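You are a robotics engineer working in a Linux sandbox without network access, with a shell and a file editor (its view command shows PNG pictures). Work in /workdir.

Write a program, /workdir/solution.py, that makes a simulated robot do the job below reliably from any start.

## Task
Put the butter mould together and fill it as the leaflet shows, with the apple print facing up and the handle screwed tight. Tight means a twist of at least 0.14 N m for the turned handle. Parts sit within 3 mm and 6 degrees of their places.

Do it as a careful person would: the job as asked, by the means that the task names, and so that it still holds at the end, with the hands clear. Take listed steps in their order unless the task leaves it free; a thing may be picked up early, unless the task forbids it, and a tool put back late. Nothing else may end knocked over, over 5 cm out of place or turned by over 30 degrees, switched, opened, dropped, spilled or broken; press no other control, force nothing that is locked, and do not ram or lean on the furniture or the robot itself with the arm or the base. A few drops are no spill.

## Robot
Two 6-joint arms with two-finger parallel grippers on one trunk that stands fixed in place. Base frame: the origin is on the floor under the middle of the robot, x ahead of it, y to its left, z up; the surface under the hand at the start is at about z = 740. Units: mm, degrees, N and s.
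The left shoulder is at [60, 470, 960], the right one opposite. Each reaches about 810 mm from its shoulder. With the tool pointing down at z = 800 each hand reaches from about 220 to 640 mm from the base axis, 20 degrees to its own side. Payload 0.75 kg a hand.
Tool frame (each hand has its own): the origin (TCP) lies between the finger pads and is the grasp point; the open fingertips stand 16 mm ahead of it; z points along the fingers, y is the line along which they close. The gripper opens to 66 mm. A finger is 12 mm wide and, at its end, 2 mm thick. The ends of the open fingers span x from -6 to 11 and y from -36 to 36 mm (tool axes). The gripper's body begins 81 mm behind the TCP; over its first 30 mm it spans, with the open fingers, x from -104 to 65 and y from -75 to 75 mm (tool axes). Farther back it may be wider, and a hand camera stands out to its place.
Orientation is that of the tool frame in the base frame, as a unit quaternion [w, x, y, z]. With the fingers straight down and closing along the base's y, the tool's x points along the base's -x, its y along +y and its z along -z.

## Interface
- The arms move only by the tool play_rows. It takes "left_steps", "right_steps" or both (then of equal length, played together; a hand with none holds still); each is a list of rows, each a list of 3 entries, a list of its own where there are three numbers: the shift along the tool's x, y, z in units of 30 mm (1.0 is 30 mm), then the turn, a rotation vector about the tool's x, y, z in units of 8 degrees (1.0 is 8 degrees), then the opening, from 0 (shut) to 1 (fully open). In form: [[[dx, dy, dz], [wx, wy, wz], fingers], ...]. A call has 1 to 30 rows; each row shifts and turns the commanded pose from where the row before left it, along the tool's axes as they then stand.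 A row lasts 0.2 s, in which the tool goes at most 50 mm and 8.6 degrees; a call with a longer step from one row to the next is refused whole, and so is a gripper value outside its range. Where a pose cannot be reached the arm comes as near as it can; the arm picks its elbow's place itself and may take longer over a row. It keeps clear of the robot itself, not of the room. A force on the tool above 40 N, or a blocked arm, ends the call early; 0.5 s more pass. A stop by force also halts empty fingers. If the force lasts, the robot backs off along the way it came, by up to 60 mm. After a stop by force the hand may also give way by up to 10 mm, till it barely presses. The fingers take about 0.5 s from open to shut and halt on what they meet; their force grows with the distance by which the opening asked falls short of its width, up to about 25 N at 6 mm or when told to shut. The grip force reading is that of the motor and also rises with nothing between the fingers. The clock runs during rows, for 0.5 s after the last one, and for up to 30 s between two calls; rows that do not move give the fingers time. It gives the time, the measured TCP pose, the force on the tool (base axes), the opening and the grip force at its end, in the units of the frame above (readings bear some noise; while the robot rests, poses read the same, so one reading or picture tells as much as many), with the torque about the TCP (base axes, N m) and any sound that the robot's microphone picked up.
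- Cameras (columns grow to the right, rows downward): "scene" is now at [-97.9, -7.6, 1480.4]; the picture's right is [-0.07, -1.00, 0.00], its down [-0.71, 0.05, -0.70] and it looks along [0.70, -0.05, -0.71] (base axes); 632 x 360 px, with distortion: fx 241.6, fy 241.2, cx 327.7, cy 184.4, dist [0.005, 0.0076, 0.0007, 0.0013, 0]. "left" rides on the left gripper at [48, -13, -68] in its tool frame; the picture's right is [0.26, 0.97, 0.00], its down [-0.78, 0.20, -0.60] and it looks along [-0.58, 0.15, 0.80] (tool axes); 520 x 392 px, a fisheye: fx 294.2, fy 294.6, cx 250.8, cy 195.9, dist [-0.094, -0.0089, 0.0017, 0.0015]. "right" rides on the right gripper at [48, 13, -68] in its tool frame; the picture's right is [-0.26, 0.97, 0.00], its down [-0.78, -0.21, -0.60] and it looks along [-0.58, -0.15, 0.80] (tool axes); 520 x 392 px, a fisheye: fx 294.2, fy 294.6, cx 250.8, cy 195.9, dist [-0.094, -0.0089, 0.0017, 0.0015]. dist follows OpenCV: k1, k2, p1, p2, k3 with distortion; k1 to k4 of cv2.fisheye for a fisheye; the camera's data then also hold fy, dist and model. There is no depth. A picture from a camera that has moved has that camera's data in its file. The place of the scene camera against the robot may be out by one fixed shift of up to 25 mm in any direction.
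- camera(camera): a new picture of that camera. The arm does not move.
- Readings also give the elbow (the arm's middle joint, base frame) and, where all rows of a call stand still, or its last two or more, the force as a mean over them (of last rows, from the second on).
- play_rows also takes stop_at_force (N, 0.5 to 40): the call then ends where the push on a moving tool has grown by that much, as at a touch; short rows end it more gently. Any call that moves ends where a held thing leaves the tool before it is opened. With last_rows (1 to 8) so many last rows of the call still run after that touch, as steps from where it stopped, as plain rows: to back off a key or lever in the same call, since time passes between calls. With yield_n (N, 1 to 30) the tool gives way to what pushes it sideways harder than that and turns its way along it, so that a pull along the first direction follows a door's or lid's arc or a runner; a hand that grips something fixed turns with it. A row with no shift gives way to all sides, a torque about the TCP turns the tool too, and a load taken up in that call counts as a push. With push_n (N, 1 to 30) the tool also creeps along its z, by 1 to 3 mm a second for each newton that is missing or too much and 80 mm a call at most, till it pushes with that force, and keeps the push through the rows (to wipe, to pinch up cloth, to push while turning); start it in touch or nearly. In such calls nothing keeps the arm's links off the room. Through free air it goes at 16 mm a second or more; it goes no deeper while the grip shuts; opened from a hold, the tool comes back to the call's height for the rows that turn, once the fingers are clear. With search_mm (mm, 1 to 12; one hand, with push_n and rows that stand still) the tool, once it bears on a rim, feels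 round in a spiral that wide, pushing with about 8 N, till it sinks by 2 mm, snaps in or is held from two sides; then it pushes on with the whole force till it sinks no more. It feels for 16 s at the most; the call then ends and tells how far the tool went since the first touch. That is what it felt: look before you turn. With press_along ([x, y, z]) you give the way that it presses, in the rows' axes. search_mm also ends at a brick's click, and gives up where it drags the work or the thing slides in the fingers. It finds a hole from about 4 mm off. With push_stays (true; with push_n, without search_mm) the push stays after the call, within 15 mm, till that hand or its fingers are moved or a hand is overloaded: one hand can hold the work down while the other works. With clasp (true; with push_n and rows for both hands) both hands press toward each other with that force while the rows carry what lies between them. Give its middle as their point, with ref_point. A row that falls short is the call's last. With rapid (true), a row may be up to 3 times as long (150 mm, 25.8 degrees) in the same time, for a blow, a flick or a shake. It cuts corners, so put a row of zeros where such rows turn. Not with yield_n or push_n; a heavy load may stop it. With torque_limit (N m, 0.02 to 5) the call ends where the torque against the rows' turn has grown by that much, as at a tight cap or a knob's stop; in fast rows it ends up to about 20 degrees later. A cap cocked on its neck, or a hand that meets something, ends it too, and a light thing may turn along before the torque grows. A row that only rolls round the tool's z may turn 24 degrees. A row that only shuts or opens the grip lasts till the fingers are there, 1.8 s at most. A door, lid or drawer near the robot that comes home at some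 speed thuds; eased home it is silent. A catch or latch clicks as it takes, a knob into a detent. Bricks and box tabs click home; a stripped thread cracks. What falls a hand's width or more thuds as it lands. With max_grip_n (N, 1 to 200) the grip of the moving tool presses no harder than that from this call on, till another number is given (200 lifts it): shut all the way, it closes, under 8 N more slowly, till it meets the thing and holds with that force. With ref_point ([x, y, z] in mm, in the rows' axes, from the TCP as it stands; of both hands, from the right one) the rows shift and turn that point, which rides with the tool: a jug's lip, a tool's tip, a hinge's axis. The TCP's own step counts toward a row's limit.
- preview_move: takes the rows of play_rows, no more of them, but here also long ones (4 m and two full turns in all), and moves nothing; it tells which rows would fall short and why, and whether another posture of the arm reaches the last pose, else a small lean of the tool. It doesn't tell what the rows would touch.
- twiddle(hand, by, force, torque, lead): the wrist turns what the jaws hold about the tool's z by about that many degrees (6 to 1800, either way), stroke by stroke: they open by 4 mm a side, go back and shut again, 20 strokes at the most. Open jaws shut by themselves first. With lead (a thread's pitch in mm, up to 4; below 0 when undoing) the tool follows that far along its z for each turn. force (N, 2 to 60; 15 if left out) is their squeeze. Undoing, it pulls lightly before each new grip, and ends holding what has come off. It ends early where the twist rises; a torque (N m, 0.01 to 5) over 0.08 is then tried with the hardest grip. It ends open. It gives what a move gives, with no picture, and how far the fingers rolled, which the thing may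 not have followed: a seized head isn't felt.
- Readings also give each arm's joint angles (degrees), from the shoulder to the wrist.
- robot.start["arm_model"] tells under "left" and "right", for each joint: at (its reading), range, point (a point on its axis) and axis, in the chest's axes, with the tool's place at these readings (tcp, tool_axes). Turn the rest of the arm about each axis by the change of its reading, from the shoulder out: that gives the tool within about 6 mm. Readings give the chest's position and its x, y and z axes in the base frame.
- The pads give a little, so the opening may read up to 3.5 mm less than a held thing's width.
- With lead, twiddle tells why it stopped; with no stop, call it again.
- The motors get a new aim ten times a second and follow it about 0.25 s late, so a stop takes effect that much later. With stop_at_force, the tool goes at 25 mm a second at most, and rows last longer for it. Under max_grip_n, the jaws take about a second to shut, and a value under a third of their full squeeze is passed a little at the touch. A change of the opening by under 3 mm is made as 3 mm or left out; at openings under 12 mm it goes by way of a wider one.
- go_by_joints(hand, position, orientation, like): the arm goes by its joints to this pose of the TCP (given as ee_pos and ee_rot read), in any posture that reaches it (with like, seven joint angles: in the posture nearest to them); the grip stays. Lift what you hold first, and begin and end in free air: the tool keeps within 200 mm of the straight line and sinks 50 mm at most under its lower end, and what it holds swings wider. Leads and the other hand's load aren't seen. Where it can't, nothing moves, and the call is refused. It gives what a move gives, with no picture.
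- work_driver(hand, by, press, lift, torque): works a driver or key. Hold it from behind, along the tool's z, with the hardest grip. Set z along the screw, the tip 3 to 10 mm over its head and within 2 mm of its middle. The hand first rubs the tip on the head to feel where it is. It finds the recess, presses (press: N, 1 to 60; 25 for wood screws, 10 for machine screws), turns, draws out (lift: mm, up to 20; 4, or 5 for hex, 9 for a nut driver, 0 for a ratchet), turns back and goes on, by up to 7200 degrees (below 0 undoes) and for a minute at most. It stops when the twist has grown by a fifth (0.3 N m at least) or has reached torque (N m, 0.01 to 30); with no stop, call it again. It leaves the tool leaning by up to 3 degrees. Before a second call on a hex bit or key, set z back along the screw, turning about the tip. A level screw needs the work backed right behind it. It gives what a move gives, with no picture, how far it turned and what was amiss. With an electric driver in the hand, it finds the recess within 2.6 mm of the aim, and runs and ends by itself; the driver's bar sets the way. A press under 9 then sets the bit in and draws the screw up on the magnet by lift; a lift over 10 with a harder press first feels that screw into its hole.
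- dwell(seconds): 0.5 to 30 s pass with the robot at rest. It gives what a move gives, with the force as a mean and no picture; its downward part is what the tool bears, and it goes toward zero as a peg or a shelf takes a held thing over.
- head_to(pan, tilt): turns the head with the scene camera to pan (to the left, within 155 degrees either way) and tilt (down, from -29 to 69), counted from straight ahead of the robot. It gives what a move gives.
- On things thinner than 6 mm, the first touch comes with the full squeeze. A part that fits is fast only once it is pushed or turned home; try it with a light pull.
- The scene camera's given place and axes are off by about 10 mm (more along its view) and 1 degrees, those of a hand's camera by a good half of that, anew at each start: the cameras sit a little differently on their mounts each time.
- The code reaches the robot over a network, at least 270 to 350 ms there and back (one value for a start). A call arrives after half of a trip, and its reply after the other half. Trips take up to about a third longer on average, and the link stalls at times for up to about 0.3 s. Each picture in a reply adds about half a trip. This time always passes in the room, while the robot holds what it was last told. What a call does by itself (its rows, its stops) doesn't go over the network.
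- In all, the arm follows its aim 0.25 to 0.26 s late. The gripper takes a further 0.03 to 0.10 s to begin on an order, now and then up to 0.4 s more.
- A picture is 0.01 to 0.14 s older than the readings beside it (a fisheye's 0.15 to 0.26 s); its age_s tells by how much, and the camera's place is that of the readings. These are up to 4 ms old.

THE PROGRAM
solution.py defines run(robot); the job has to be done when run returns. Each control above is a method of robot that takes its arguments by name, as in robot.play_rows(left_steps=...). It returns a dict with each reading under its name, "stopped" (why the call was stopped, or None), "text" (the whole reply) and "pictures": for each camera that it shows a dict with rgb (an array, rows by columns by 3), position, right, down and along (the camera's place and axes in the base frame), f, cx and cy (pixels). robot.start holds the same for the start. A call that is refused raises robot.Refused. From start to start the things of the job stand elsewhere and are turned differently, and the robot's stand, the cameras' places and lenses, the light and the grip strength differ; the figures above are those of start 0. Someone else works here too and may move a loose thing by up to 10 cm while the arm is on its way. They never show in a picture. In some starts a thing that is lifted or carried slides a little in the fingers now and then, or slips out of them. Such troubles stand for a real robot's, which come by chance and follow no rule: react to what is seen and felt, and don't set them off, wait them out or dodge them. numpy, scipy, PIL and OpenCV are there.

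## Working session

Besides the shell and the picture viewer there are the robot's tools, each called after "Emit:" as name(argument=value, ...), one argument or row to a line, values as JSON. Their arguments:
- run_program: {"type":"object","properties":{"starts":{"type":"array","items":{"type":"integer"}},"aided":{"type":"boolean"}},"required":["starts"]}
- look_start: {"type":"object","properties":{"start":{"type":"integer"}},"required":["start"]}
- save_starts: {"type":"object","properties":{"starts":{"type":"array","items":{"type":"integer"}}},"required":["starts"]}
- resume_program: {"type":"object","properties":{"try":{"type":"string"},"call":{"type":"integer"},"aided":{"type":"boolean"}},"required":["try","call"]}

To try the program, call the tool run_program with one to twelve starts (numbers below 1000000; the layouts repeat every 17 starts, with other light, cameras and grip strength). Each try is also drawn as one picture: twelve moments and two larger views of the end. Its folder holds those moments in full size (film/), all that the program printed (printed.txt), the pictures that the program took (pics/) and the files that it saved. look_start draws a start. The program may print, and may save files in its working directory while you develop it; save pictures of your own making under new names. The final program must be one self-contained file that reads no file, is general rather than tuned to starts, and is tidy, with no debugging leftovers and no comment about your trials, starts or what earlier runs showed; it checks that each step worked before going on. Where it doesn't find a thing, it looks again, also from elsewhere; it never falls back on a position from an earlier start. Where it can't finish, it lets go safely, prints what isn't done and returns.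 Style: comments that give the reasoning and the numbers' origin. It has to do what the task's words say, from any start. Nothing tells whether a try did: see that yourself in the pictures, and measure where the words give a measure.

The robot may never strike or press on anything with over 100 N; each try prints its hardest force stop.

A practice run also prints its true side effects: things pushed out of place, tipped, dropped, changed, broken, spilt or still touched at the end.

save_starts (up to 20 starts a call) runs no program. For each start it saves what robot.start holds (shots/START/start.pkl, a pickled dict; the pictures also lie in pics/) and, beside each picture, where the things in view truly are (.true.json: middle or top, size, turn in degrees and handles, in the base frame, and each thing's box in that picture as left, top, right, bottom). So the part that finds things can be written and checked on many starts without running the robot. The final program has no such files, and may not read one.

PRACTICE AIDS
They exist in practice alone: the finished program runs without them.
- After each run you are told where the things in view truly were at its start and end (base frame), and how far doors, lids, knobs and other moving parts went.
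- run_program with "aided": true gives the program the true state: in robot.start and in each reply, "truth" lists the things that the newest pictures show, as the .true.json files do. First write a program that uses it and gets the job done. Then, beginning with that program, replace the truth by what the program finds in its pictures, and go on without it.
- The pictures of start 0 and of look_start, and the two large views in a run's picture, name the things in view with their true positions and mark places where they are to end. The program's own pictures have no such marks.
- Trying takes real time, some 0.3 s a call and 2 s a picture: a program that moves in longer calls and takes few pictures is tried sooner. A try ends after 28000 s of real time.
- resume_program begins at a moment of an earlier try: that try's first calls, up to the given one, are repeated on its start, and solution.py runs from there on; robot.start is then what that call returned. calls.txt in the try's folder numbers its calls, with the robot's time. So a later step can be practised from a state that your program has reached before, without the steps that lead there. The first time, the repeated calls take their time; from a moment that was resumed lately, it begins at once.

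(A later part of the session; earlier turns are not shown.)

```bash
cd /workdir && cat src/e_find.py src/f_arm.py
```

```text
# ------------------------------------------------------------ finding things

CELL = 4.0
GRID = np.stack(np.meshgrid(np.arange(160, 860, CELL), np.arange(-640, 640, CELL), indexing="ij"), -1)
ON_TABLE = np.array([1.0, 1.0, 0.02, 0.02, 0.02, 1.0])  # scales an uncertainty for a thing that stands level

LYING = shift(z=16.7) @ turn(y=-90) @ shift(z=-21)  # the handle on its side
COUNTS = {"base": 1, "side": 2, "end": 2, "butter": 1, "print": 1, "press": 1, "clamp": 2, "handle": 1}
RACK_SLOTS = {"side": ("long rack", [turn(z=a) @ shift(y=-28.2, z=8) for a in (0, 180)]),
              "end": ("short rack", [turn(z=a) @ shift(x=-26.3, z=8) for a in (90, 270)])}
# How far a part may be off its place in what holds it.
PLAY = {"long rack": [3, 0.6, 0.1, 0.5, 0.05, 0.4], "short rack": [0.5, 2, 0.1, 0.05, 0.5, 0.7], "base": [0.4] * 6}
# The leans at which a board comes to rest: against either rail of a rack's slot, or outward in the base's.
LEANS = {"long rack": (0, 13, -13), "short rack": (0, 13, -13), "base": (0, 9)}


def guises(kind, count):
    """The ways in which up to so many parts of a kind may be met. Each is a group: a list of (kind, pose in the group)."""
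    groups = [[(kind, LYING)]] if kind == "handle" else []
    if kind in RACK_SLOTS:
        name, slots = RACK_SLOTS[kind]
        groups += [[(name, np.eye(4))] + [(kind, T) for T in slots[:n]] for n in range(count, 0, -1)]
    return groups + [[(kind, np.eye(4))]]


def stances(body):
    """The ways in which a part may be stood on the table: upright; a tumbled one, on its way there, on any face."""
    turns = [turn(x, y) for x, y in ((90, 0), (-90, 0), (0, 90), (0, -90), (180, 0)) if body.tumbled()]
    others = [shift(z=-apply(R, body.shape.points)[:, 2].min()) @ R @ shift(*-body.shape.middle * [1, 1, 0]) for R in turns]
    return [np.eye(4)] + ([LYING] if body.kind == "handle" else others)


def cells(P):
    """The grid cells under points, as an index."""
    i = np.clip(np.round((P[..., :2] - GRID[0, 0]) / CELL).astype(int), 0, np.array(GRID.shape[:2]) - 1)
    return i[..., 0], i[..., 1]


def votes(world, pictures, colour, height):
    """For each grid cell at a height: how many pictures show the colour there, and how many show table."""
    points, yes, no = np.dstack([GRID, np.full(GRID.shape[:2], TABLE + height)]), 0.0, 0.0
    for picture in pictures:
        P = apply(inv(world.camera_of(picture).pose()), points)
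        uv = picture.project(P)
        clear = picture.clear(uv) & (P[..., 2] > 0.4 * np.linalg.norm(P, axis=-1))
        yes = yes + clear * picture.sample(picture.maps[colour], uv)
        no = no + clear * picture.sample(picture.maps["table"], uv)
    return yes, no


def proposals(world, pictures, members, allowed, count):
    """Level poses at which a block of the group's size is filled with its colour and has table all round."""
    solids = [(SHAPES[kind], T) for kind, T in (members[1:] if "rack" in members[0][0] else members[:1])]
    corners = np.vstack([apply(T, (s.boxes if len(s.boxes) else s.blocks).reshape(-1, 3)) for s, T in solids])
    centre = (corners.min(0) + corners.max(0)) / 2 * [1, 1, 0]
    size = corners.max(0) - centre
    # The block looks the same from several sides; the group may not.
    lopsided = np.abs(sum(T[:2, 3] for _, T in members)).max() > 10
    spins = range(0, 360, 45) if members[0][1] is LYING else (0, 180) if lopsided else (0, 90) if abs(size[0] - size[1]) < 5 else (0,)
    # Seen from the robot, a low cut shows where the block begins and a high one where it ends.
    low, high = {"clamp": (0.6, 0.9), "handle": (0.35, 0.7)}.get(members[0][0], (0.25, 0.92))
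    cuts = [votes(world, pictures, solids[-1][0].colour, share * size[2]) for share in (low, high)]
    yes, no = np.minimum(cuts[0][0], cuts[1][0]), np.maximum(cuts[0][1], cuts[1][1])
    filled, empty = world.top * yes / (yes + 3 * no + 0.2), no / (no + 0.2)
    reach = int(np.hypot(*size[:2]) / CELL) + 5
    window = np.dstack(np.meshgrid(*[np.arange(-reach, reach + 1) * CELL] * 2, indexing="ij"))
    yaws, score = np.arange(0, 180, 6.0), []
    for yaw in yaws:
        d = (np.abs(window @ turn(z=yaw)[:2, :2]) - size[:2]).max(-1)
        inside, ring = 1.0 * (d < 0), 1.0 * ((d > 3) & (d < 14))
        score.append(sum(cv2.filter2D(image, -1, kernel / kernel.sum(), borderType=cv2.BORDER_CONSTANT)
                         for image, kernel in ((filled, inside), (empty, ring))) - 1)
    score, found = np.where(allowed, score, -1), []
    for _ in range(count):
        i, a, b = np.unravel_index(score.argmax(), score.shape)
        if score[i, a, b] > 0.05:
            found.append([flat(*GRID[a, b], yaws[i] + spin) @ shift(*-centre) for spin in spins])
        alike = np.abs(wrap(2 * (yaws - yaws[i]))) < (50 if reach > 12 else 360)
        score[alike, max(a - 5, 0):a + 6, max(b - 5, 0):b + 6] = -1
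    return found


class Surroundings:
    """The known things round a place, as maps with cells of 1 mm, and the nearest pictures of it."""

    SIZE = 500

    def __init__(self, world, pictures, place):
        self.corner, self.heights = place[:2] - self.SIZE / 2, np.full((self.SIZE,) * 2, TABLE, np.float32)
        for body in world.bodies:
            for block in body.shape.blocks:
                P = apply(body.pose(), list(itertools.product(*block.T)))
                hull = cv2.convexHull(np.int32(P[:, :2] - self.corner)[:, ::-1].copy())
                self.heights = np.maximum(self.heights, cv2.fillConvexPoly(np.zeros_like(self.heights), hull, P[:, 2].max()))
        nearest = sorted(pictures, key=lambda p: np.linalg.norm(world.camera_of(p).pose()[:3, 3] - place))[:4]
        self.views = [(p, T, world.unexplained(p), self.shadow(T[:3, 3])) for p in nearest for T in [world.camera_of(p).pose()]]

    def shadow(self, eye):
        """The height under which each cell is hidden from an eye."""
        heights, (x, y) = self.heights.copy(), eye[:2] - self.corner
        for k in np.linspace(1.02, 2, 70):
            cast = cv2.warpAffine(self.heights, np.array([[k, 0, (1 - k) * y], [0, k, (1 - k) * x]]), heights.shape, flags=cv2.INTER_NEAREST)
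            heights = np.maximum(heights, eye[2] + k * (cast - eye[2]))
        return heights

    def under(self, heights, P):
        i = np.clip(P[..., :2] - self.corner, 0, self.SIZE - 1).astype(int)
        return heights[i[..., 0], i[..., 1]]

    def resting(self, shape, R, places):
        """Where the middle of a shape comes to rest when it is let down over each place, turned by each R."""
        P = np.float32(shape.skin[shape.distance(shape.skin) > -2.5] - shape.middle) @ np.float32(R).transpose(0, 2, 1)
        return np.c_[places[:, :2], (self.under(self.heights, P[..., :2] + places[:, None, :2]) - P[..., 2]).max(1) + 2]

    def resemblance(self, shape, R, middles, blur):
        """A quick measure of how well a shape fits the pictures at each of many poses."""
        length = np.cumsum(np.linalg.norm(shape.along, axis=1) * shape.convex)
        i = np.searchsorted(length, np.linspace(1, length[-1], 72))
        offset, along, face_a, face_b = (np.float32(v[i]) @ np.float32(R).transpose(0, 2, 1) for v in
                                         (shape.points - shape.middle, unit(shape.along), shape.face_a, shape.face_b))
        P, score = offset + np.float32(middles)[:, None], 0.0
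        for picture, camera, unexplained, shadow in self.views:
            view = P - np.float32(camera[:3, 3])
            sees_a, sees_b = (view * face_a).sum(-1) < 0, (view * face_b).sum(-1) < 0
            uv, ahead, inside = (picture.project(Q @ np.float32(camera[:3, :3])) for Q in (view, view + along, view - 0.3 * offset))
            normal = unit((ahead - uv)[..., ::-1] * [1, -1])
            outward = np.sign((normal * (uv - inside)).sum(-1)) * (sees_a != sees_b)
            colour, shade = ((picture.sample(picture.slope(name, blur), uv) * normal).sum(-1) for name in (shape.colour, "shade"))
            edges = np.clip(-colour * outward, -0.3, 0.8) + 0.6 * shape.inner * 2 * np.tanh(2 * np.abs(shade))
            fill = (picture.sample(picture.maps[shape.colour], inside) - 0.85) * picture.clear(inside)
            visible = (sees_a | sees_b) & (P[..., 2] > self.under(shadow, P) - 3)
            score = score + ((edges * picture.sample(unexplained, uv) + fill * picture.clear(uv) / 2) * visible).mean(1)
        return score / len(self.views)


def tumbles(world, pictures, kind, T):
    """Poses in which a part that fell from about T may lie, on or against the known things.

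    Many random poses are let tip until they rest; the likeliest are then varied, each by itself.
    """
    def varied(R, sigma):
        return Rotation.from_rotvec(random.normal(size=(len(R), 3)) * sigma, degrees=True).as_matrix() @ R

    shape, random, start, found = SHAPES[kind], world.random, apply(T, SHAPES[kind].middle), []
    around = Surroundings(world, pictures, start)
    # Poses to draw from, each with its scatter in shift and in turn: as the part fell, rolled over, or in line with the mould.
    draws = [(T, 20, [5, 5, 20]), (T, 20, [5, 5, 20]), (T, 40, [5, 5, 25]), (T, 30, 100), (T, 30, 100), (T, 55, 100)]
    draws += [(b.pose(), [12, 1.5, 0], [40, 40, 2]) for b in world.bodies if b.kind == "base" and np.linalg.norm(b.middle() - start) < 200]
    for U, scatter, spin in draws:
        R = U[:3, :3] @ varied(np.tile(np.eye(3), (4000, 1, 1)), spin)
        middles = around.resting(shape, R, apply(U, shape.middle + random.normal(size=(len(R), 3)) * scatter))
        for sigma in np.geomspace(25, 2, 14):
            other = varied(R, [sigma, sigma, 0])
            there = around.resting(shape, other, middles)
            lower = there[:, 2] < middles[:, 2]
            R[lower], middles[lower] = other[lower], there[lower]
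        best = np.argsort(-around.resemblance(shape, R, middles, 4))[:20]
        found.append((R[best], middles[best]))
    R, middles = map(np.concatenate, zip(*found))
    for size in np.geomspace(5, 0.7, 12):
        sigma = size * (np.arange(24 * len(R)) % 24 > 0)[:, None]  # the first of each 24 stays as it is
        R = varied(R.repeat(24, 0), sigma)
        middles = around.resting(shape, R, middles.repeat(24, 0) + random.normal(size=(len(R), 3)) * sigma)
        score = around.resemblance(shape, R, middles, 4 if size > 3 else 2 if size > 1.2 else 1)
        best = score.reshape(-1, 24).argmax(1) + np.arange(0, len(R), 24)
        R, middles, score = R[best], middles[best], score[best]
    for _ in range(5):
        k = score.argmax()
        note("tumble", kind, score[k], middles[k], unstep(pose(R[k]))[3:])
        poses = [pose(R[k], middles[k]) @ shift(*-shape.middle)]
        if kind in ("print", "press", "butter"):  # these look the same either way up, but for the boards' marks
            poses.append(poses[0] @ shift(z=shape.boxes[0, :, 2].sum()) @ turn(x=180))
        if score[k] > 0.05:
            yield sorted(poses, key=lambda U: -U[2, 2])[:1 if kind == "butter" else 2]
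        score[(np.linalg.norm(middles - middles[k], axis=1) < 5) & (np.abs((R * R[k]).sum(1)).min(1) > 0.99)] = -1


def map_table(world, pictures):
    """Notes where the table is bare or bears known things. Beyond that, as at the leaflet that
    leans at the back, anything is taken to rise at 60 degrees."""
    bare = cv2.morphologyEx((votes(world, pictures, "table", 0)[1] > 0.7).astype(np.uint8), cv2.MORPH_OPEN, np.ones((3, 3)))
    if world.top.all():
        _, labels, stats, _ = cv2.connectedComponentsWithStats(cv2.morphologyEx(bare, cv2.MORPH_OPEN, np.ones((9, 9))))
        largest = (labels == 1 + stats[1:, cv2.CC_STAT_AREA].argmax()).astype(np.uint8)
        world.top = cv2.fillConvexPoly(np.zeros_like(bare), cv2.convexHull(cv2.findNonZero(largest)), 1) > 0
    level = np.dstack([GRID, np.full(GRID.shape[:2], TABLE + 10)])
    known = np.any([b.shape.distance(apply(inv(b.pose()), level)) < 25 for b in world.bodies], 0)
    world.free |= world.top & ((bare > 0) | known)
    unknown = (~world.free & ~known & (GRID[..., 0] > 450)).astype(np.uint8)
    world.relief = np.minimum(1.7 * CELL * cv2.distanceTransform(unknown, cv2.DIST_L2, 3), 200)


def marks_agree(world, pictures, body):
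    """Whether a board shows the marks that it should. The print board has two holes, and an apple on its upper
    face; the pressing board has its screw there."""
    (_, _, bottom), (_, _, top) = body.shape.boxes[0]
    middle = [(x, y, z) for x in (-2, 0, 2) for y in (-2, 0, 2) for z in np.linspace(0, body.shape.high[2] - top, 8)]
    spots, verdicts = ([(-38.8, 0, 0), (38.8, 0, 0)], middle, [(x, y, 0) for x in (-38.8, 38.8) for y in (18, -18)]), []
    for picture in pictures:
        T = inv(world.camera_of(picture).pose()) @ body.pose()
        eye = inv(T)[:3, 3]
        uv = [picture.project(apply(T @ (shift(z=top) if eye[2] > 0 else shift(z=bottom) @ turn(x=180)), P)) for P in spots]
        if picture.fisheye and picture.clear(np.vstack(uv)).all() and np.linalg.norm(eye) < min(480, 4 * abs(eye[2])):
            holes, mark, plain = (picture.sample(picture.maps["shade"], u[None]) for u in uv)
            # The marks differ from the plain wood by 1 and more, its grain by 0.3 at most.
            verdicts.append((np.median(plain) - holes.mean() > 0.7) == (body.kind == "print")
                            and (np.abs(mark - np.median(plain)).max() > 0.7) == (eye[2] > 0))
    return 2 * sum(verdicts) >= max(len(verdicts), body.tumbled())


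def suppose_group(world, members, T):
    """Puts the members into the world, standing on the table at about T."""
    kind, local = members[0]
    first = Body(world, kind, None, T @ local, np.zeros(6))
    # The butter may lie on its slate, or half on it.
    sigma = {"butter": [4, 4, 4, 4, 4, 5], "handle": ON_TABLE * [4, 4, 1, 1, 1, 15]}.get(kind, ON_TABLE * [4, 4, 1, 1, 1, 5])
    first.loosen(sigma if T[2, 3] == TABLE else [2] * 6, axes=T)
    return [first] + [Body(world, kind, first, local, PLAY[first.kind]) for kind, local in members[1:]]


def credit(world, pictures, bodies):
    """Fits supposed bodies to the pictures. Returns how well they fit (0 to 1)."""
    far = {p: np.linalg.norm(world.camera_of(p).pose()[:3, 3] - bodies[0].middle()) for p in pictures}
    fits, rack_fits, kind = [], [0.0], bodies[0].kind
    for picture in sorted(pictures, key=far.get):
        shares = [world.see(picture, body, 0.6) for body in bodies[::-1]]
        fits += [(share, 1 / far[picture]) for share, body in zip(shares, bodies[::-1])
                 if share is not None and "rack" not in body.kind]
        rack_fits += [shares[-1] or 0.0]
        if len(fits) >= 6 or (len(fits) >= 3 and not any(share for share, _ in fits)):
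            break
    P = np.vstack([apply(b.pose(), b.shape.skin) for b in bodies])
    others = [b for b in world.bodies if b not in bodies and b is not bodies[0].parent]
    if not fits or any(b.shape.distance(apply(inv(b.pose()), P)).min() < -1.5 for b in others):
        return 0.0
    shares, weights = np.array(fits).T
    score = (shares * weights).sum() / (weights.sum() + 0.25 * weights.mean())  # one picture alone proves less
    if kind in ("print", "press") and not marks_agree(world, pictures, bodies[0]):
        score *= 0.5
    return score * (0.5 if "rack" in kind and max(rack_fits) < 0.6 else 1)


def find(world, pictures, members, near=None, radius=150.0):
    """Adds the best-fitting instance of a group to the world and returns its bodies, or None."""
    allowed = world.top & (near is None or np.linalg.norm(GRID - near[:2], axis=-1) < radius)
    kind = members[0][0]
    for body in world.bodies:
        if {kind, body.kind} != {"butter", "slate"}:
            level = np.dstack([GRID, np.full(GRID.shape[:2], min(body.middle()[2], TABLE + 30))])
            allowed &= body.shape.distance(apply(inv(body.pose()), level)) > 10
    before, best = world.save(), (0.55, None, None)
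    fallen = tumbles(world, pictures, kind, world.lost[kind]) if kind in world.lost and members[0][1] is not LYING else ()
    for poses in itertools.chain(proposals(world, pictures, members, allowed, 6), fallen):
        for T in poses:
            bodies = suppose_group(world, members, T)
            score = credit(world, pictures, bodies)
            if score > best[0]:
                best = score, bodies, world.save()
            world.restore(before)
        if best[0] > 0.8:
            break
    if best[1]:
        world.restore(best[2])
    note("find", [k for k, _ in members], best[1] and best[0], best[1] and best[1][0].middle())
    return best[1]


def find_in(world, pictures, kind, holder, local, lean=0):
    """Adds a part to the world if the pictures show it at a given place in a rack or in the mould."""
    before = world.save()
    body = Body(world, kind, holder, local, np.add(PLAY[holder.kind], [1, 1, 0.5, 1, 1, 1]))
    body.set_lean(lean)
    score = credit(world, pictures, [body])
    note("find in", kind, holder.kind, score)
    if score < 0.65:
        world.restore(before)
    return score >= 0.65


# -------------------------------------------------------------------- motion

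def read_pose(reply, side):
    w, x, y, z = reply[side + "_ee_rot"]
    return pose(Rotation.from_quat([x, y, z, w]).as_matrix(), reply[side + "_ee_pos"])


def between(A, B, n):
    """n poses on the straight way from A to B, the last one B."""
    turning = unstep(inv(A) @ B)[3:]
    return np.array([pose((A @ turn(*turning * t))[:3, :3], A[:3, 3] + t * (B - A)[:3, 3]) for t in np.arange(1, n + 1) / n])


class Arm(Linkage):
    """Drives one arm to true poses.

    Friction lets each joint rest anywhere within a band round its command, which is up to 10 mm at
    the tool. A shake of the command half as wide again as that band hardly moves the arm but takes it
    to the band's middle, to about 0.7 mm. What then still lacks (sag, load) is learnt and added.
    """

    # Half the band of each joint, measured by moving it to and fro: the hand 300 mm out from the shoulder, and 520 mm.
    BAND_NEAR, BAND_FAR = np.array([[0.16, 0.6, 0.48, 0.24, 0.3, 0.26], [0.16, 0.95, 0.48, 0.24, 0.3, 0.26]])
    SAG_FAR = np.array([0.0, -0.7, 0.0, 0.0, 0.0, 0.0])  # what the command has to add against the arm's weight
    PHASE = np.array([1, 0, 2, 3, 0, 1])  # in rows, four to a shake; chosen so that the joints do not add up

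    def __init__(self, world, robot, side):
        self.robot, self.command = robot, read_pose(robot.start, side)
        super().__init__(world, side, solve_joints(side, self.command))
        self.opening, self.width = 66.0, robot.start[side + "_gripper_width"]
        self.gains = white_balance(robot.start["pictures"][side]["rgb"])
        self.bias, self.lessons = np.zeros(6), 0  # lessons: how often the bias was corrected at this place
        self.adrift = False  # whether the robot's command is known only roughly
        self.parked, self.held, self.grip = False, None, None

    @staticmethod
    def stretch(q):
        """How far out the hand is at joint readings: 0 for near, 1 for far."""
        out = UPPER_ARM * np.sin(np.radians(q[..., 1] + ELBOW_KINK)) + FOREARM * np.sin(np.radians(q[..., 1] + q[..., 2]))
        return ramp(out, 300, 520)

    def friction(self, path):
        """The band and the sag at each of a path's joint readings."""
        far = self.stretch(path)[:, None]
        return self.BAND_NEAR + far * (self.BAND_FAR - self.BAND_NEAR), far * self.SAG_FAR

    def pose(self):
        return self.tool.pose()

    def call(self, control, **options):
        """Runs one of the robot's controls. Returns why it ended early, if it did."""
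        reply = getattr(self.robot, control)(**options)
        for arm in self.world.arms:
            arm.moved_to(solve_joints(arm.side, read_pose(reply, arm.side)))
            arm.width = reply[arm.side + "_gripper_width"]
        self.reply = reply
        why = reply["stopped"] or next((key for key in reply if "out of reach" in key), None)
        if why or "push_n" in options:
            self.command, self.adrift = read_pose(reply, self.side), "the commanded pose is now the measured" not in str(why)
        return why

    def play(self, commands, pace=1.0, **options):
        """Plays a list of commanded poses as rows."""
        rows, poses = [], []
        for target in commands:
            v = unstep(inv(self.command) @ target)
            n = int(max(np.linalg.norm(v[:3]) / 48, np.linalg.norm(v[3:]) / 8.4) / pace) + 1  # a row's limits
            for T in between(self.command, target, n):
                v, self.command = unstep(inv(self.command) @ T), T
                rows.append([(v[:3] / 30).tolist(), (v[3:] / 8).tolist(), self.opening / 66])
                poses.append(T)
        for i in range(0, len(rows), 30):
            why = self.call("play_rows", **{self.side + "_steps": rows[i:i + 30]}, **options)
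            stop = re.match(r"stopped in row (\d+).*force on the tool passed", why or "")
            if stop and pace > 0.1:
                # Far out, friction and load alone can read as 40 N; going on slowly cures that.
                note("FORCE", why[:18], self.side, self.q)
                return self.play(poses[i + int(stop[1]) - 1:], 0.12 if pace == 1 else 0.06, **options)
            if why:
                raise Trouble(why)

    def follow(self, path, push):
        """Commands a path of joint readings; push is what each row adds against friction, in bands."""
        band, sag = self.friction(path)
        self.play([chain(self.side, q)[0] for q in np.clip(path + push * band + sag + self.bias, JOINT_LOW - 4, JOINT_HIGH + 0.3)])

    def sweep(self, corners, pace):
        """Goes through joint readings at an even pace (mm a row), easing in and out, since jerks read as forces."""
        corners = [self.q, *corners]
        fine = np.vstack([[self.q]] + [np.linspace(a, b, 13)[1:] for a, b in zip(corners, corners[1:])])
        tips = np.array([chain(self.side, q)[0][:3, 3] for q in fine])
        rows = np.maximum(np.linalg.norm(np.diff(tips, axis=0), axis=1) / pace,
                          (np.abs(np.diff(fine, axis=0)) / [4, 4, 4, 6, 6, 7]).max(1))
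        rows = np.r_[0, np.cumsum(rows + 1e-9)]
        n = int(rows[-1]) + 3
        ease = np.minimum(np.minimum(np.arange(1, n + 1), np.arange(n, 0, -1)), 2.5)
        path = np.array([np.interp(np.cumsum(ease) / ease.sum() * rows[-1], rows, c) for c in fine.T]).T
        path[1:-1] = (path[:-2] + 2 * path[1:-1] + path[2:]) / 4
        self.follow(path, np.clip(np.diff(path, axis=0, prepend=[self.q]) * 5, -1, 1))
        self.lessons = 0

    def travel(self, goal):
        """Goes to joint readings by a clear way."""
        self.sweep(route(self, goal), 10.0 if self.laden() else 16.0 if self.held else 30.0)

    def laden(self):
        return self.held is not None and self.held.kind == "base"

    def line(self, T, pace=4.0, start=None):
        """Goes straight to a true pose, so many mm a row, under a shake that dies away there. Returns what the joints lack."""
        start = self.pose() if start is None else start
        v = unstep(inv(start) @ T)
        poses = between(start, T, int(max(np.linalg.norm(v[:3]) / pace, np.linalg.norm(v[3:]) / (0.5 * pace))) + 2)
        path = self.joints_for(np.array([*poses, *[T] * 12]))
        if joint_room(path).min() < min(joint_room(self.q), 0) - 0.1:
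            raise Trouble(f"the {self.side} arm cannot reach")
        k, width = np.arange(len(path))[:, None], 0.5 if self.laden() else 1.55
        self.follow(path, width * np.minimum((len(path) - 1 - k) / 14, 1) * np.cos((k + self.PHASE) * np.pi / 2))
        return path[-1] - self.q

    def settle(self, T, within=1.5, tries=4):
        """Goes straight to a pose in free air and corrects until it is that near (twice as much in height)."""
        for _ in range(tries):
            lack, self.lessons = self.line(T), self.lessons + 1
            # A small lack is mostly the shake's own scatter, so it is averaged; a large one is taken nearly whole.
            error = np.linalg.norm((self.pose() - T)[:3, 3] * [1, 1, 0.5])
            self.bias += (0.85 if error > 2.5 else max(0.85 / self.lessons, 0.35)) * np.clip(lack, -2.5, 2.5)
            if self.adrift:
                self.command = chain(self.side, self.q + self.friction(self.q[None])[1][0])[0]
                self.bias, self.lessons, self.adrift = np.zeros(6), 0, False
            if error < within:
                break

    def rise(self, height):
        """Goes straight up; at the end of the arm's reach, up and back."""
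        T = shift(z=height) @ self.pose()
        if joint_room(self.joints_for(between(self.pose(), T, 5))).min() > -0.05:
            self.settle(T, 4.0, 2)
        else:
            self.sweep([within_reach(self, T, 0)], 6.0)

    def feel_in(self, force, width):
        """Presses down and feels round in a spiral until the held part sinks into its place."""
        why = self.call("play_rows", **{self.side + "_steps": [[[0, 0, 0], [0, 0, 0], self.opening / 66]] * 5},
                        push_n=force, search_mm=width, press_along=(-self.command[2, :3]).tolist())
        note("feel", why and why[28:70], self.reply.get(f"the {self.side} tool went since the first touch"))
        self.anchor()

    def anchor(self):
        """After a push the robot's command is not known; a stop at the lightest touch sets it to the measured pose."""
        if self.adrift:
            why = self.call("play_rows", **{self.side + "_steps": [[(-self.command[2, :3] / 30).tolist(), [0, 0, 0], self.opening / 66]] * 6},
                            stop_at_force=0.5)
            note("anchor", why and why[:50], self.adrift)
            if not why:
                self.command = read_pose(self.reply, self.side)

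    def roll(self, angle, pace, **options):
        """Turns the hand about its own axis, so many degrees a row. Returns why it ended early, if it did."""
        rows = int(abs(angle) / pace) + 1
        for n in [30] * (rows // 30) + [rows % 30] * (rows % 30 > 0):
            self.command = self.command @ turn(z=angle * n / rows)
            why = self.call("play_rows", **{self.side + "_steps": [[[0, 0, 0], [0, 0, angle / rows / 8], self.opening / 66]] * n}, **options)
            if why:
                return why

    def twist(self):
        """The torque with which the held thing resists a roll (N m)."""
        return -np.dot(self.reply[self.side + "_wrist_torque"], read_pose(self.reply, self.side)[:3, 2])

    def set_opening(self, width, **options):
        self.opening = float(np.clip(width, 0, 66))
        self.play([self.command] * 3, **options)

    def picture(self, mask=True):
        picture = Picture(self.robot.camera(camera=self.side)["pictures"][self.side], self.gains, self)
        if mask:
            self.world.mask_robot(picture)
        return picture
```

```bash
cd /workdir && cat src/g_plan.py
```

```text
# ------------------------------------------------------------------ planning

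@functools.lru_cache(maxsize=64)
def hand_points(width):
    """Points over the hand in tool axes, and the room that each needs: none at the tips, more farther back."""
    fingers = [np.linspace(c[i], c[i + 1], n).reshape(-1, 3) for c in Fingers(width).corners for i, n in ((0, 9), (1, 4))]
    body = [(x, y, z) for x in np.linspace(-104, 65, 9) for y in np.linspace(-75, 75, 8) for z in (-81, -130)
            if z == -81 or x in (-104, 65) or abs(y) == 75]
    camera = [(x, y, z) for x, z in ((45, -66), (66, -54), (78, -73)) for y in (-35, -12, 12, 35)]
    P = np.vstack([*fingers, body, camera])
    return P, np.minimum(0.06 * np.linalg.norm(P[:, ::2] - [3.5, 16], axis=1), 6.0)


PALM = np.array([(x, s * y, z) for x, y, z in ((-104, 75, -81), (65, 75, -81), (66, 35, -54), (78, 35, -73)) for s in (1, -1)])
HAND = Shape("dark", [(-104, 78, -78, 78, -230, -54), (-25, 22, -65, 65, -54, 16)])  # a hand as an obstacle to the other


def clearance(world, P, ignore=()):
    """How far each point is from the table, from what stands on it, and from the robot's trunk and shoulders."""
    x, y, z = np.moveaxis(P, -1, 0)
    room = np.min([z - TABLE - world.relief[cells(P)], np.maximum(x - 175, z - 832), np.hypot(x - 60, abs(y) - 470) - 115], 0)
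    for body in world.bodies:
        if body not in ignore:
            near = np.linalg.norm(P - body.middle(), axis=-1) < body.shape.radius + np.minimum(room, 40)
            room[near] = np.minimum(room[near], body.shape.distance(apply(inv(body.pose()), P[near])))
    return room


def gaps(body, poses, others, free=True):
    """Seen from above, how far the body and its riders keep from the others, and within a map's free cells, at each of the poses."""
    free = np.full(GRID.shape[:2], free, np.uint8)
    for other in others:
        if not other.rides_on(body):
            cv2.fillConvexPoly(free, cv2.convexHull(np.int32(cells(apply(other.pose(), other.shape.points))[::-1]).T.copy()), 0)
    room = CELL * cv2.distanceTransform(free, cv2.DIST_L2, 3).clip(0, 50)
    P = np.vstack([apply(inv(body.pose()) @ b.pose(), np.vstack([b.shape.points[::3], b.shape.skin[::3]])) for b in body.group()])
    return room[cells(P @ poses[:, :3, :3].transpose(0, 2, 1) + poses[:, None, :3, 3])].min(1)


def leaning(x, y, z, azimuth, lean):
    """The tool pose whose fingertips reach down to a point, leaning toward an azimuth with the camera underneath."""
    return shift(x, y, z + 5 * abs(np.sin(np.radians(lean)))) @ turn(z=azimuth) @ turn(y=-lean) @ DOWN @ shift(-3.5, 0, -16)


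class Grip:
    """One way to pinch a part: the tool's pose in the part's axes before the fingers shut, and after.

    bend is the elbow's angle under which the part's weight begins to read as an overload.
    """

    def __init__(self, before, after, width, cost, depth=14, skew=0, bend=0):
        self.before, self.after, self.width, self.cost = before, after, width, cost
        self.depth, self.skew, self.bend = depth, skew, bend

    def gape(self, body):
        """The opening with which to come down."""
        return self.width and min(self.width + 16 + 0.8 * abs(self.skew) + 2.2 * abs(body.lean), 66.0)


def pinches(top, depth, azimuth, width, offsets=(0,), skews=(0,), cost=0.0, roll=0, bend=0, centre=(0, 0)):
    """Grips that go so deep under the top and close across the azimuth. The offsets from the centre
    count away from the hand's camera; the first is the best.

    The pads stay flat on the part however the hand leans about the closing line, and leaning outward
    adds up to 120 mm of reach. A part may also be met askew or rolled: it turns as the fingers shut.
    """
    grips = []
    for offset, way, lean, skew in itertools.product(offsets, (azimuth, azimuth + 180), range(-30, 51, 5), skews):
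        place = shift(*centre, top - depth) @ turn(z=way) @ shift(offset)
        G = leaning(0.5 * depth * np.tan(np.radians(lean)), 0, 0, 0, lean)
        price = cost + abs(offset - offsets[0]) / 30 + (lean / 35) ** 2 + abs(skew) / 25 + 0.5 * bool(skew)
        grips.append(Grip(place @ turn(z=skew) @ turn(x=roll) @ G, place @ G, width, price, depth, skew, bend))
    return grips


def pinches_round(xs, top, depth, width, cost):
    """Grips from all sides, for pegs; without a width, the shut fingers are set on the places."""
    return [g for x in xs for azimuth in range(0, 180, 15) for g in pinches(top, depth, azimuth, width, cost=cost, centre=(x, 0))]


def pinches_lying(a, b, cost):
    """Grips on the lying handle, squarely between two points (z, radius) on opposite sides of its outline."""
    pairs = [apply(LYING, [(0, s * a[1], a[0]), (0, -s * b[1], b[0])])[:, :2] for s in (1, -1)[:1 + bool(a[1])]]
    return [Grip(inv(LYING) @ g.before, inv(LYING) @ g.after, g.width, g.cost) for A, B in pairs
            for g in pinches(LYING[2, 3] + 7, 14, heading(A - B) + 90, np.linalg.norm(A - B), cost=cost, centre=(A + B) / 2)]


def knob_grips(pitches):
    """Grips across the handle's knob, at these angles between the hand and the handle's axis."""
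    poses = [shift(z=29.5) @ turn(y=pitch) @ turn(z=way) @ DOWN @ shift(-3, 0, -6) for pitch in pitches for way in (0, 180)]
    return [Grip(G, G, 33.4, 0.0) for G in poses]


def turning_grips(kind):
    """Grips from all round, with which it can be stood on its end, and from there on its foot.
    The butter is held near its middle, since it would swing in so light a grip; a clamp at one of its legs."""
    low, high = SHAPES[kind].boxes[:, 0].min(0), SHAPES[kind].boxes[:, 1].max(0)
    size, grips = high - low, []
    length = np.eye(3)[size.argmax()]
    aside, beyond = {"butter": (12, 10), "clamp": (45, 2.5)}.get(kind, (size.max() / 2 - 20, 2.5))
    for axis, end, angle, way in itertools.product(np.nonzero(size < 58)[0], (1, -1), range(-105, 106, 15), (0, 180)):
        y, z = np.eye(3)[axis], -end * length
        G = pose(np.c_[np.cross(y, z), y, z], (low + high) / 2 - aside * z) @ turn(y=angle) @ turn(z=way) @ shift(-3.5, 0, beyond - 16)
        grips.append(Grip(G, G, size[axis], 0.5, 8, bend=45 * (kind == "butter")))
    return grips


SCREWING_GRIPS = [Grip(G, G, 33.4, 0.0) for way in range(0, 360, 15) for G in [shift(z=29.5) @ turn(z=way) @ DOWN]]
# Grips that carry a part. The base is taken by the ridge between its slots. Sides and clamps are
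# taken off their middle, so that the camera has a groove or an end in view and can tell if they slide.
GRIPS = {
    "base": pinches(23.5, 7.5, 0, 58, (0, -20, 20), bend=70),
    "print": pinches(12, 9.5, 0, 57, (0, -20, 20, -35, 35))
    + [g for roll in (-4, 4) for g in pinches(12, 8.5, 0, 57, (0, -20, 20, -35, 35), cost=1.5, roll=roll)],
    "side": pinches(76, 28, 0, 12, (-24, -36, -14), (0, -12, 12)),
    "end": pinches(66, 22, 90, 10, (0, -10)) + pinches(66, 14, 90, 10, (0, -10), (0, -15, 15), 0.5),
    "clamp": pinches(37, 10.5, 90, 10, (-16, -31), (0, -15, 15, -30, 30, -45, 45)),
    "butter": pinches(44, 18, 0, 54, (0, -12, 12), bend=45) + pinches(44, 13, 0, 54, (0, -22, 22, -32, 32), cost=2.0),
    "press": pinches(16, 11.5, 0, 56.5, (0, -20, 20)) + pinches_round([0], 30, 11, 7.5, 1.5),
    "handle": knob_grips(np.arange(40, 141, 2.5)) + pinches_lying((42, 0), (0, 0), 0.5),
}
TURNING_GRIPS = {**{kind: turning_grips(kind) for kind in GRIPS if kind != "handle"}, "handle": knob_grips([45, 47.5, 50, 52.5])}
# Holds that are good enough for sliding a thing along the table. The print board can be hooked by a hole.
SLIDING_GRIPS = {
    **GRIPS,
    "base": pinches(23.5, 7.5, 0, 58, (0, -20, 20, -60, 60, -78, 78)) + pinches_round([-39, 39], 33, 7, 7.5, 2.5),
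    "print": GRIPS["print"] + pinches_round([-39, 39], 12.8, 0, 0, 1.3),
    "end": GRIPS["end"] + pinches(66, 14, 90, 10, (0, -10), (-25, 25), 0.5),
    "handle": GRIPS["handle"] + pinches_lying((36.9, 16.7), (22.4, 16.7), 1.0) + pinches_lying((36.9, 16.7), (0, 12.8), 1.5),
}
APPROACH = 45.0  # a grip or a seat is come to from this far above


def reach_cost(arm, T, rise=APPROACH, bend=0):
    """The cost of working at and above each tool pose: it rises toward the joints' limits and is infinite at them,
    or where the hand would meet the table."""
    q, above = arm.joints_for(T), arm.joints_for(shift(z=max(rise, APPROACH)) @ T)
    room, strain = np.minimum(joint_room(q), joint_room(above)), np.maximum(bend - np.minimum(q, above)[..., 2], 0)
    lowest = (T[..., 2, :3] @ PALM.T).min(-1) + T[..., 2, 3]
    return np.where((room > 0.08) & (lowest > TABLE + 5), 2 * (1 - np.minimum(room, 1)) ** 2 + (strain / 7) ** 1.5, np.inf)


@contextlib.contextmanager
def supposing(body, T):
    """Plan as though the body, and all that rides on it, stood at T."""
    local = body.local
    body.set_pose(T)
    yield
    body.local = local


def crowding(world, tool, opening, ignore=()):
    """The cost of the hand's being near things at a tool pose and on the way down to it."""
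    P, need = hand_points(opening)
    P = apply(tool, P)
    room = (clearance(world, np.array([P, P + [0, 0, APPROACH / 2]]), ignore) - need).min(0)
    return np.inf if room.min() < 0 else 0.7 * ramp(room[need > 3].min(), 8, 0)


def best_transfer(world, body, grips, goals, goal_cost=0.0, rise=APPROACH):
    """The cheapest (cost, arm, grip, goal's number) that takes the body from where it is to one of the goals."""
    start, goals, bend = body.upright(), np.reshape(goals, (-1, 4, 4)), grips[0].bend
    before, after, cost = (np.array([getattr(g, name) for g in grips]) for name in ("before", "after", "cost"))
    costs = np.full((2, len(goals), len(grips)), np.inf)
    for arm, table in zip(world.arms, costs):
        here = cost + reach_cost(arm, start @ before, APPROACH, bend)
        able = np.isfinite(here)
        table[:, able] = here[able] + reach_cost(arm, goals[:, None] @ after[able], rise, bend) + np.reshape(goal_cost, (-1, 1))
    best, crowd, tries = (np.inf, None, None, None), {}, 1500
    for a, k, i in zip(*np.unravel_index(np.argsort(costs, axis=None), costs.shape)):
        if costs[a, k, i] >= best[0] or not tries:
            break
        if i not in crowd:
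            crowd[i] = crowding(world, start @ before[i], grips[i].gape(body))
        if costs[a, k, i] + crowd[i] < best[0]:
            tries -= 1
            with supposing(body, goals[k]):
                total = costs[a, k, i] + crowd[i] + crowding(world, goals[k] @ after[i], grips[i].width and grips[i].width + 5)
            if total < best[0]:
                best = total, world.arms[a], grips[i], k
    return best


def onward_cost(arms, grips, starts, goals, rise=APPROACH):
    """For each of the starts, the cost of the best transfer to one of the goals, by reach alone."""
    before, after, cost = (np.array([getattr(g, name) for g in grips]) for name in ("before", "after", "cost"))
    best = np.full(len(starts), np.inf)
    for arm in arms:
        there = cost + reach_cost(arm, goals[:, None] @ after, rise, grips[0].bend).min(0)
        for i in np.argsort(there)[:min(np.isfinite(there).sum(), 150)]:
            best = np.minimum(best, there[i] + reach_cost(arm, starts @ before[i], APPROACH, grips[0].bend))
    return best


def within_reach(arm, T, back):
    """The joints for pose T, drawn back toward the shoulder by so much (to no nearer than 420 mm), and
    as much more as it takes."""
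    inward = (SHOULDER[arm.side] - T[:3, 3]) * [1, 1, 0]
    back = np.clip(np.linalg.norm(inward) - 420, 0, back)
    q = arm.joints_for(np.array([shift(*unit(inward) * d) @ T for d in np.arange(back, back + 200, 8)]))
    return q[np.argmax(joint_room(q) > 0.05)]


def route(arm, goal):
    """Joint corners of the lowest way to the goal's joints on which the hand and its load keep clear."""
    def room(points):
        return np.minimum(clearance(arm.world, points, load), HAND.distance(apply(inv(arm.other.pose()), points))) - need

    P, need = hand_points(max(arm.opening, arm.width))
    load = arm.tool.group()
    for body in load:
        P = np.vstack([P, apply(inv(arm.pose()) @ body.pose(), body.shape.points[::2])])
    need, ends, best = np.pad(need, (0, len(P) - len(need))), (arm.pose(), arm.pose_at(goal)), (-np.inf, None)
    for back, rise in itertools.product((0, 130), (0, 25, 50, 80, 110, 150, 190)):
        lifts = [max(min(U[2, 3] for U in ends) + rise - T[2, 3], 0) for T in ends]
        corners = [within_reach(arm, shift(z=lift) @ T, back) for T, lift in zip(ends, lifts) if lift > 5 or back] + [goal]
        path = np.vstack([np.linspace(a, b, int(np.abs(b - a).max() / 2) + 2)[1:] for a, b in zip([arm.q, *corners], corners)])
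        cloud = np.array([apply(arm.pose_at(q), P) for q in path])
        # Each point keeps 18 mm, except that it may come and go from wherever it begins and ends.
        allowed = [room(apply(T, P)) - 3 + 0.25 * np.linalg.norm(cloud - apply(T, P), axis=-1) for T in ends]
        spare = (room(cloud) - np.minimum(np.minimum(*allowed), 18)).min()
        if spare >= 0:
            return corners
        best = max(best, (spare, corners), key=lambda option: option[0])
    if best[0] < -10:
        raise Trouble(f"no clear way for the {arm.side} arm")
    return best[1]


def viewpoint(arm, point, distance, swing=0):
    """Joints that put a point in the free upper half of the camera's picture, the hand swung by about so much."""
    azimuth = heading(point - SHOULDER[arm.side]) + swing
    direction = unit(np.array([-0.38, -0.008 * arm.camera.local[1, 3], 0.92]))
    options = np.array(list(itertools.product(range(-90, 91, 15), range(-20, 31, 10), range(0, 151, 30))))
    T = np.array([shift(*point) @ turn(z=azimuth + a) @ turn(y=-10 - b) @ DOWN
                  @ shift(*-arm.camera.local[:3, 3] - (distance + c) * direction) for a, b, c in options])
    cost = reach_cost(arm, T) + ((options / [40, 25, 60]) ** 2).sum(1) + ramp(arm.joints_for(T)[:, 2], 125, 150) * 3
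    for i in np.argsort(cost)[:np.isfinite(cost).sum()]:
        if clearance(arm.world, apply(T[i], hand_points(arm.width)[0])).min() > 35:
            return arm.joints_for(T[i])
    raise Trouble(f"the {arm.side} hand finds no place to look from")
```

```bash
cd /workdir && sed -n 1,290p src/h_job.py
```

```text
# ----------------------------------------------------------- seeing the table

def hand_pose(x, y, z, azimuth=0.0, lean=0.0):
    return shift(x, y, z) @ turn(z=azimuth) @ turn(y=-lean) @ DOWN


# Views (x, y, z, azimuth, lean) that cover the left half of the table from different sides.
SURVEY = np.array([(330, 380, 980, 0, 0), (290, 130, 980, 0, 0), (330, 200, 960, -50, 10), (490, 160, 970, 0, 0),
                   (480, 330, 960, -70, 0), (530, 400, 970, -10, 0), (400, 200, 970, 70, 0)])
PARKED = (260, 640, 1000, 40, 0)

# The leaflet's steps. Each kind's seats on the base: their places along it and their height; how far above
# its seat a part first meets others; and about how far above it the fingers let go. They do not fit between
# the walls and the butter or the pressing board, and an end held further down would lever the sides over.
# The handle's seat is where its thread begins.
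Fit = collections.namedtuple("Fit", "places height entry drop")
FITS = {
    "print": Fit([0], 24, 9, 0),
    "side": Fit([0], 14.3, 22, 0),
    "end": Fit([-56.9, 56.9], 24.7, 66, 16),
    "clamp": Fit([-74.35, 74.35], 66.5, 24, 0),
    "butter": Fit([0], 36, 54, 30),
    "press": Fit([0], 80, 10.5, 8),
    "handle": Fit([0], 100, 10.5, 0),
}
SHUT_IN_BY = {"print": "side", "side": "clamp", "end": "clamp", "butter": "press", "press": "handle"}
RIM = 90.5  # height of the walls


class Bench:
    """Both arms, and what they know of the table. One arm works at a time; the other one is parked."""

    def __init__(self, robot):
        self.robot, self.world = robot, World()
        self.arms = [Arm(self.world, robot, side) for side in ("left", "right")]
        self.mould = guises("base", 1)[0]  # what to look for when the base is lost

    @property
    def base(self):
        return self.bodies("base")[0]

    def bodies(self, kind):
        return [b for b in self.world.bodies if b.kind == kind]

    def fitted(self, kind):
        return [b for b in self.bodies(kind) if b.parent in self.bodies("base")]

    def missing(self):
        return [kind for kind, count in COUNTS.items() if len(self.bodies(kind)) < count]

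    def seats(self, kind):
        """The poses that a kind of part may take, in the base's axes: for each place both ways round."""
        fit, sides = FITS[kind], sorted(self.fitted("side"), key=lambda b: b.local[1, 3])
        if kind == "side":
            return np.array([turn(z=a) @ shift(y=-35.8, z=fit.height) for a in (0, 0, 180, 180)])
        seats = [shift(x, 0, fit.height) for x in fit.places]
        if kind == "handle":
            seats = [b.local @ shift(z=fit.height - FITS["press"].height) for b in self.fitted("press")] or seats
        elif len(sides) == 2 and kind != "print":
            # The sides have a millimetre of play, and their grooves and notches with them.
            near, far = (b.local @ shift(z=0 if b.lean else 70) for b in sides)
            pairs = [(apply(near, (x, 0, 0)), apply(far, (-x, 0, 0))) for x in fit.places]
            seats = [shift(*(a + b)[:2] / 2, fit.height) @ turn(z=(heading(b - a) - 90) * (len(pairs) > 1)) for a, b in pairs]
        return np.array([seat @ turn(z=a) for seat in seats for a in (0, 180)])

    def seat_of(self, body):
        """The number of the place that the body is seated in, or None. The fits themselves bound it sideways."""
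        slack = {"side": [5, 5, 2.8, 12, 5, 6], "handle": [5, 5, 7, 8, 8, 360]}.get(body.kind, [5, 5, 2.8, 5, 5, 6])
        for k, seat in enumerate(self.seats(body.kind) if body.parent is self.base else ()):
            off = unstep(inv(seat) @ body.local)
            off[2] = max(off[2], -off[2] - 6)  # nothing can lie under its seat; that is the picture's error
            if (off * np.where(np.arange(6) == 2, 1, np.sign(off)) < slack).all():
                return k // 2

    def open_seats(self, kind):
        filled = [self.seat_of(body) for body in self.bodies(kind)]
        return [k for k in range(2 * COUNTS[kind]) if k // 2 not in filled]

    def nearest_arm(self, point):
        return self.arms[int(point[1] < 0)]

    def mirrored(self, arm, x, y, z, azimuth, lean):
        """The joints for a pose given for the left arm."""
        k = np.sign(SHOULDER[arm.side][1])
        return within_reach(arm, hand_pose(x, k * y, z, k * azimuth, lean), 0)

    def park(self, arm):
        if not arm.parked:
            arm.travel(self.mirrored(arm, *PARKED))
            arm.parked = True

    def go(self, arm, q):
        self.park(arm.other)
        arm.parked = False
        arm.travel(q)

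    def leans(self, body):
        """The leans that a body may have; a clamp keeps the sides upright."""
        holder = getattr(body.parent, "kind", None)
        return (0,) if holder == "base" and (body.kind != "side" or self.fitted("clamp")) else LEANS.get(holder, (0,))

    def locate(self, picture, body, plays=(0, 3, 10), enough=0.75):
        """Matches a body, allowing for a lean, for a nudge to it or to what it stands in, and for an arm that
        reads worse than usual. Returns how well it fitted."""
        def suppose(guess):
            play, lean = guess
            picture.arm.tool.loosen(min(play, 3) * np.array([1, 1, 1, 0.15, 0.15, 0.15]))
            body.root().loosen(play * ON_TABLE * [1, 1, 1, 1, 1, 0.7], axes=pose(None, body.root().middle()))
            if body.parent:
                body.loosen(min(play, 2) * np.array([0.5, 0.5, 0.3, 1.5, 1.5, 0.5]))
            elif body.kind == "handle":  # lying, it can tip by 11 degrees from its knob onto its foot
                body.loosen([0, 0, 0, 0, min(2 * play, 7), 0], axes=body.pose() @ shift(-16.7, 0, 22.4))
            if len(leans) > 1:
                loose = np.array([0.1, 0.2, 0, 0.7, 0, 0.1] if body.kind == "side" else [0.2, 0.1, 0, 0, 0.7, 0.1])
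                body.loosen(loose * (1 if lean == body.lean or body.parent.kind == "base" else 3))
            body.set_lean(lean)

        leans = self.leans(body)
        guesses = {(play, lean): 0.05 * (k + (lean != body.lean)) for k, play in enumerate(plays) for lean in leans}
        return self.world.follow(picture, body, suppose, guesses, enough)

    def observe(self, picture, skip=()):
        """Corrects all that a picture shows. Returns how well each body fitted (None: not in view)."""
        boards = [b for b in self.world.bodies if b not in skip and len(self.leans(b)) > 1]
        seen = {b: self.locate(picture, b, [0], 0.85) for b in boards if self.world.in_view(picture, b)}
        return {**seen, **self.world.observe(picture, [*skip, *seen])}

    def look(self, arm):
        picture = arm.picture()
        return picture, self.observe(picture)

    def views_of(self, arm, point, distances):
        """Looks at a point from straight ahead, from the left and from the right."""
        for distance, swing in zip(distances, (0, 60, -60)):
            self.go(arm, viewpoint(arm, point, distance, swing))
            yield self.look(arm)

    def scene_picture(self):
        for arm in self.arms:
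            self.park(arm)
        data = self.robot.camera(camera="scene")["pictures"]["scene"]
        if self.world.scene_camera is None:
            U, _, V = np.linalg.svd(np.c_[data["right"], data["down"], data["along"]])
            self.world.scene_camera = Frame(self.world, None, pose(U @ V, data["position"]), [15, 15, 18, 0.8, 0.8, 0.8])
        picture = Picture(data, white_balance(data["rgb"]))
        self.world.mask_robot(picture)
        return picture

    def calibrate(self):
        """Each hand camera learns its place from its fingers' outlines, and each arm its offsets from the base,
        which is large and easy to find. Returns the pictures of the base."""
        self.arms[0].call("head_to", pan=0, tilt=48)
        hints = [T[0][:3, 3] for T in proposals(self.world, [self.scene_picture()], self.mould, True, 3)]
        hints += [np.array([x, y, TABLE]) for x, y in ((450, 0), (400, 220), (400, -220))]
        pictures = []
        for arm in self.arms:
            self.go(arm, self.mirrored(arm, *SURVEY[0]))
            for width in (30, 66):
                arm.set_opening(width)
                picture, fingers = arm.picture(mask=False), Fingers(arm.width)
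                self.world.match(picture, arm.tool, lambda T: Sighting(picture, fingers, T))
            while not self.bodies("base"):
                if not hints:
                    raise Trouble("the base is not to be found")
                self.go(arm, viewpoint(arm, hints[0], 340))
                find(self.world, [arm.picture()], self.mould, hints.pop(0))
            pictures += [picture for picture, _ in self.views_of(arm, self.base.middle(), (340, 260, 260))]
        return pictures

    def take_stock(self, looks, pictures=(), near=None):
        """Forgets the things that the looks did not show in their places, and searches the pictures for all that lacks."""
        world, tally = self.world, collections.Counter()
        pictures = [*pictures, *(picture for picture, _ in looks)]
        for _, seen in looks:
            for body, share in seen.items():
                if share is not None and (near is None or np.linalg.norm(body.middle() - near) < 200):
                    # In the mould wood shows poorly on wood, so there one sighting outweighs several misses.
                    tally[body] += -1 if not share else 3 if body.parent and body.parent.kind == "base" else 1
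        for body in sorted(world.bodies, key=lambda b: b.parent is not None):
            members = body.group()[1:] or [body] if "rack" in body.kind else body.group()
            shut_in = body in self.fitted(body.kind) and any(tally[b] > 0 for b in self.fitted(SHUT_IN_BY.get(body.kind)))
            if body in world.bodies and not shut_in and sum(tally[b] for b in members) < (-1 if body.parent else 0):
                note("LOST", body.kind)
                self.forget(body.root() if "rack" in body.root().kind else body)  # a rack is found best with its boards
        with world.reviewing():
            map_table(world, pictures)
            for kind in COUNTS:
                while len(self.bodies(kind)) < COUNTS[kind] and self.search(kind, pictures, near):
                    pass
            if not self.bodies("slate"):
                find(world, pictures, guises("slate", 1)[0], near)
            map_table(world, pictures)

    def forget(self, body):
        if body.kind == "base":
            self.mould = [(b.kind, inv(body.pose()) @ b.pose()) for b in body.group()]
        elif body.kind in FITS:
            self.world.lost[body.kind] = body.pose()
        self.world.bodies = [b for b in self.world.bodies if not b.rides_on(body)]

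    def search(self, kind, pictures, near):
        """Looks for a part in its rack, on the table and in the mould. Returns whether it was found."""
        world = self.world
        if kind == "base" or not self.bodies("base"):
            return kind == "base" and find(world, pictures, self.mould, near)
        rack, slots = RACK_SLOTS.get(kind, (None, ()))
        due = all(not self.open_seats(earlier) for earlier in list(FITS)[:list(FITS).index(kind)])
        groups = guises(kind, 0 if self.bodies(rack) else COUNTS[kind] - len(self.bodies(kind)))
        found = (any(find_in(world, pictures, kind, holder, T, lean) for holder in self.bodies(rack) for lean in LEANS[rack] for T in slots)
                 or any(find(world, pictures, group, near) for group in groups)
                 or due and world.handled[kind] and
                 any(find_in(world, pictures, kind, self.base, T) for T in self.seats(kind)[self.open_seats(kind)[::2]]))
        body = world.bodies[-1]
        if found and body.parent is None and body.kind in world.lost:  # it may have fallen into its seat
            body.attach(self.base)
            if self.seat_of(body) is None:
                body.attach(None)
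        return found

    def survey(self, pictures=()):
        """Looks over the whole table, and again from shifted places as long as something lacks."""
        for offset in ((0, 0, 0, 0, 0), (-40, 50, -30, 25, 10), (30, -40, -40, -25, 15)):
            looks = []
            for arm in sorted(self.arms, key=lambda arm: arm.parked):
                for view in SURVEY + offset:
                    self.go(arm, self.mirrored(arm, *view))
                    looks.append(self.look(arm))
            scene = self.scene_picture()
            for base in self.bodies("base"):
                self.world.see(scene, base)
            self.take_stock(looks, [scene, *pictures])
            if not self.missing():
                return
            pictures = []
        raise Trouble("not to be found: " + ", ".join(self.missing()))


# ---------------------------------------------------------------- single acts

class Hands(Bench):
    """Picking up, setting down, sliding, fitting and screwing. Each act raises Trouble unless it is seen or felt to work."""

    def confirm(self, arm, body):
        """Takes a picture, which has to show the body about where it is expected."""
        picture, was = arm.picture(), inv(arm.pose()) @ body.pose()
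        share = self.locate(picture, body)
        note("confirm", body.kind, share, unstep(inv(was) @ inv(arm.pose()) @ body.pose()))
        self.observe(picture, [body])
        if not share:
            raise Trouble(f"the {body.kind} is not where it was")

    def check_hold(self, arm):
        """Measures how the part sits in the fingers, between which it may have slid or swung."""
        def suppose(slid):
            arm.held.local = shift(slid or 0) @ arm.held.local
            arm.held.loosen([0.7, 0.1, 0.7, 0.2, 0.9, 0.2] if slid is None else [2.5, 0.1, 6, 0.2, 4, 0.2], axes=arm.pose())

        if arm.width < arm.grip.width - 5:
            raise Trouble(f"the {arm.held.kind} has slipped out")
        # Few edges tell a board's place along its length, so each stretch of it is searched by itself.
        picture, guesses = arm.picture(), {None: 0, **{slid: 0.03 + abs(slid) / 600 for slid in range(-12, 13, 4)}}
        share = self.world.follow(picture, arm.held, suppose, guesses, 0.93)
        note("hold", share, unstep(inv(arm.held.local @ arm.grip.after)))
        if not share:
            raise Trouble(f"the {arm.held.kind} is not seen in the hand")
        return picture

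    def reach_for(self, arm, body, grip):
        """Brings the open fingers down round a part, steering by the hand's camera."""
        def above(height):
            T = body.upright() @ grip.before
            up = unit([0, 0, 1] - T[2, 1] * T[:3, 1])  # along the pads, should the part lie tilted
            return shift(*height * up) @ T

        def miss():
            return (arm.pose() - above(0))[:3, 3]

        top = apply(body.pose(), body.shape.points)[:, 2].max() - apply(above(0), (3.5, 0, 16))[2]
        arm.opening = grip.gape(body)
        self.go(arm, arm.joints_for(above(max(APPROACH, top + 15))))
        if body.kind == "handle" and body.parent is None:
            body.loosen([3, 3, 0, 0, 0, 3], axes=pose(None, body.middle()))  # it rolls
        self.confirm(arm, body)
        arm.opening = grip.gape(body)
        hover, landed = top + 9, max(grip.depth - 3, 5)
        for _ in range(4):
            arm.settle(above(hover))
            self.confirm(arm, body)
            if np.linalg.norm((arm.pose() - above(hover))[:2, 3]) > 4.5:
                continue  # it has been moved
```

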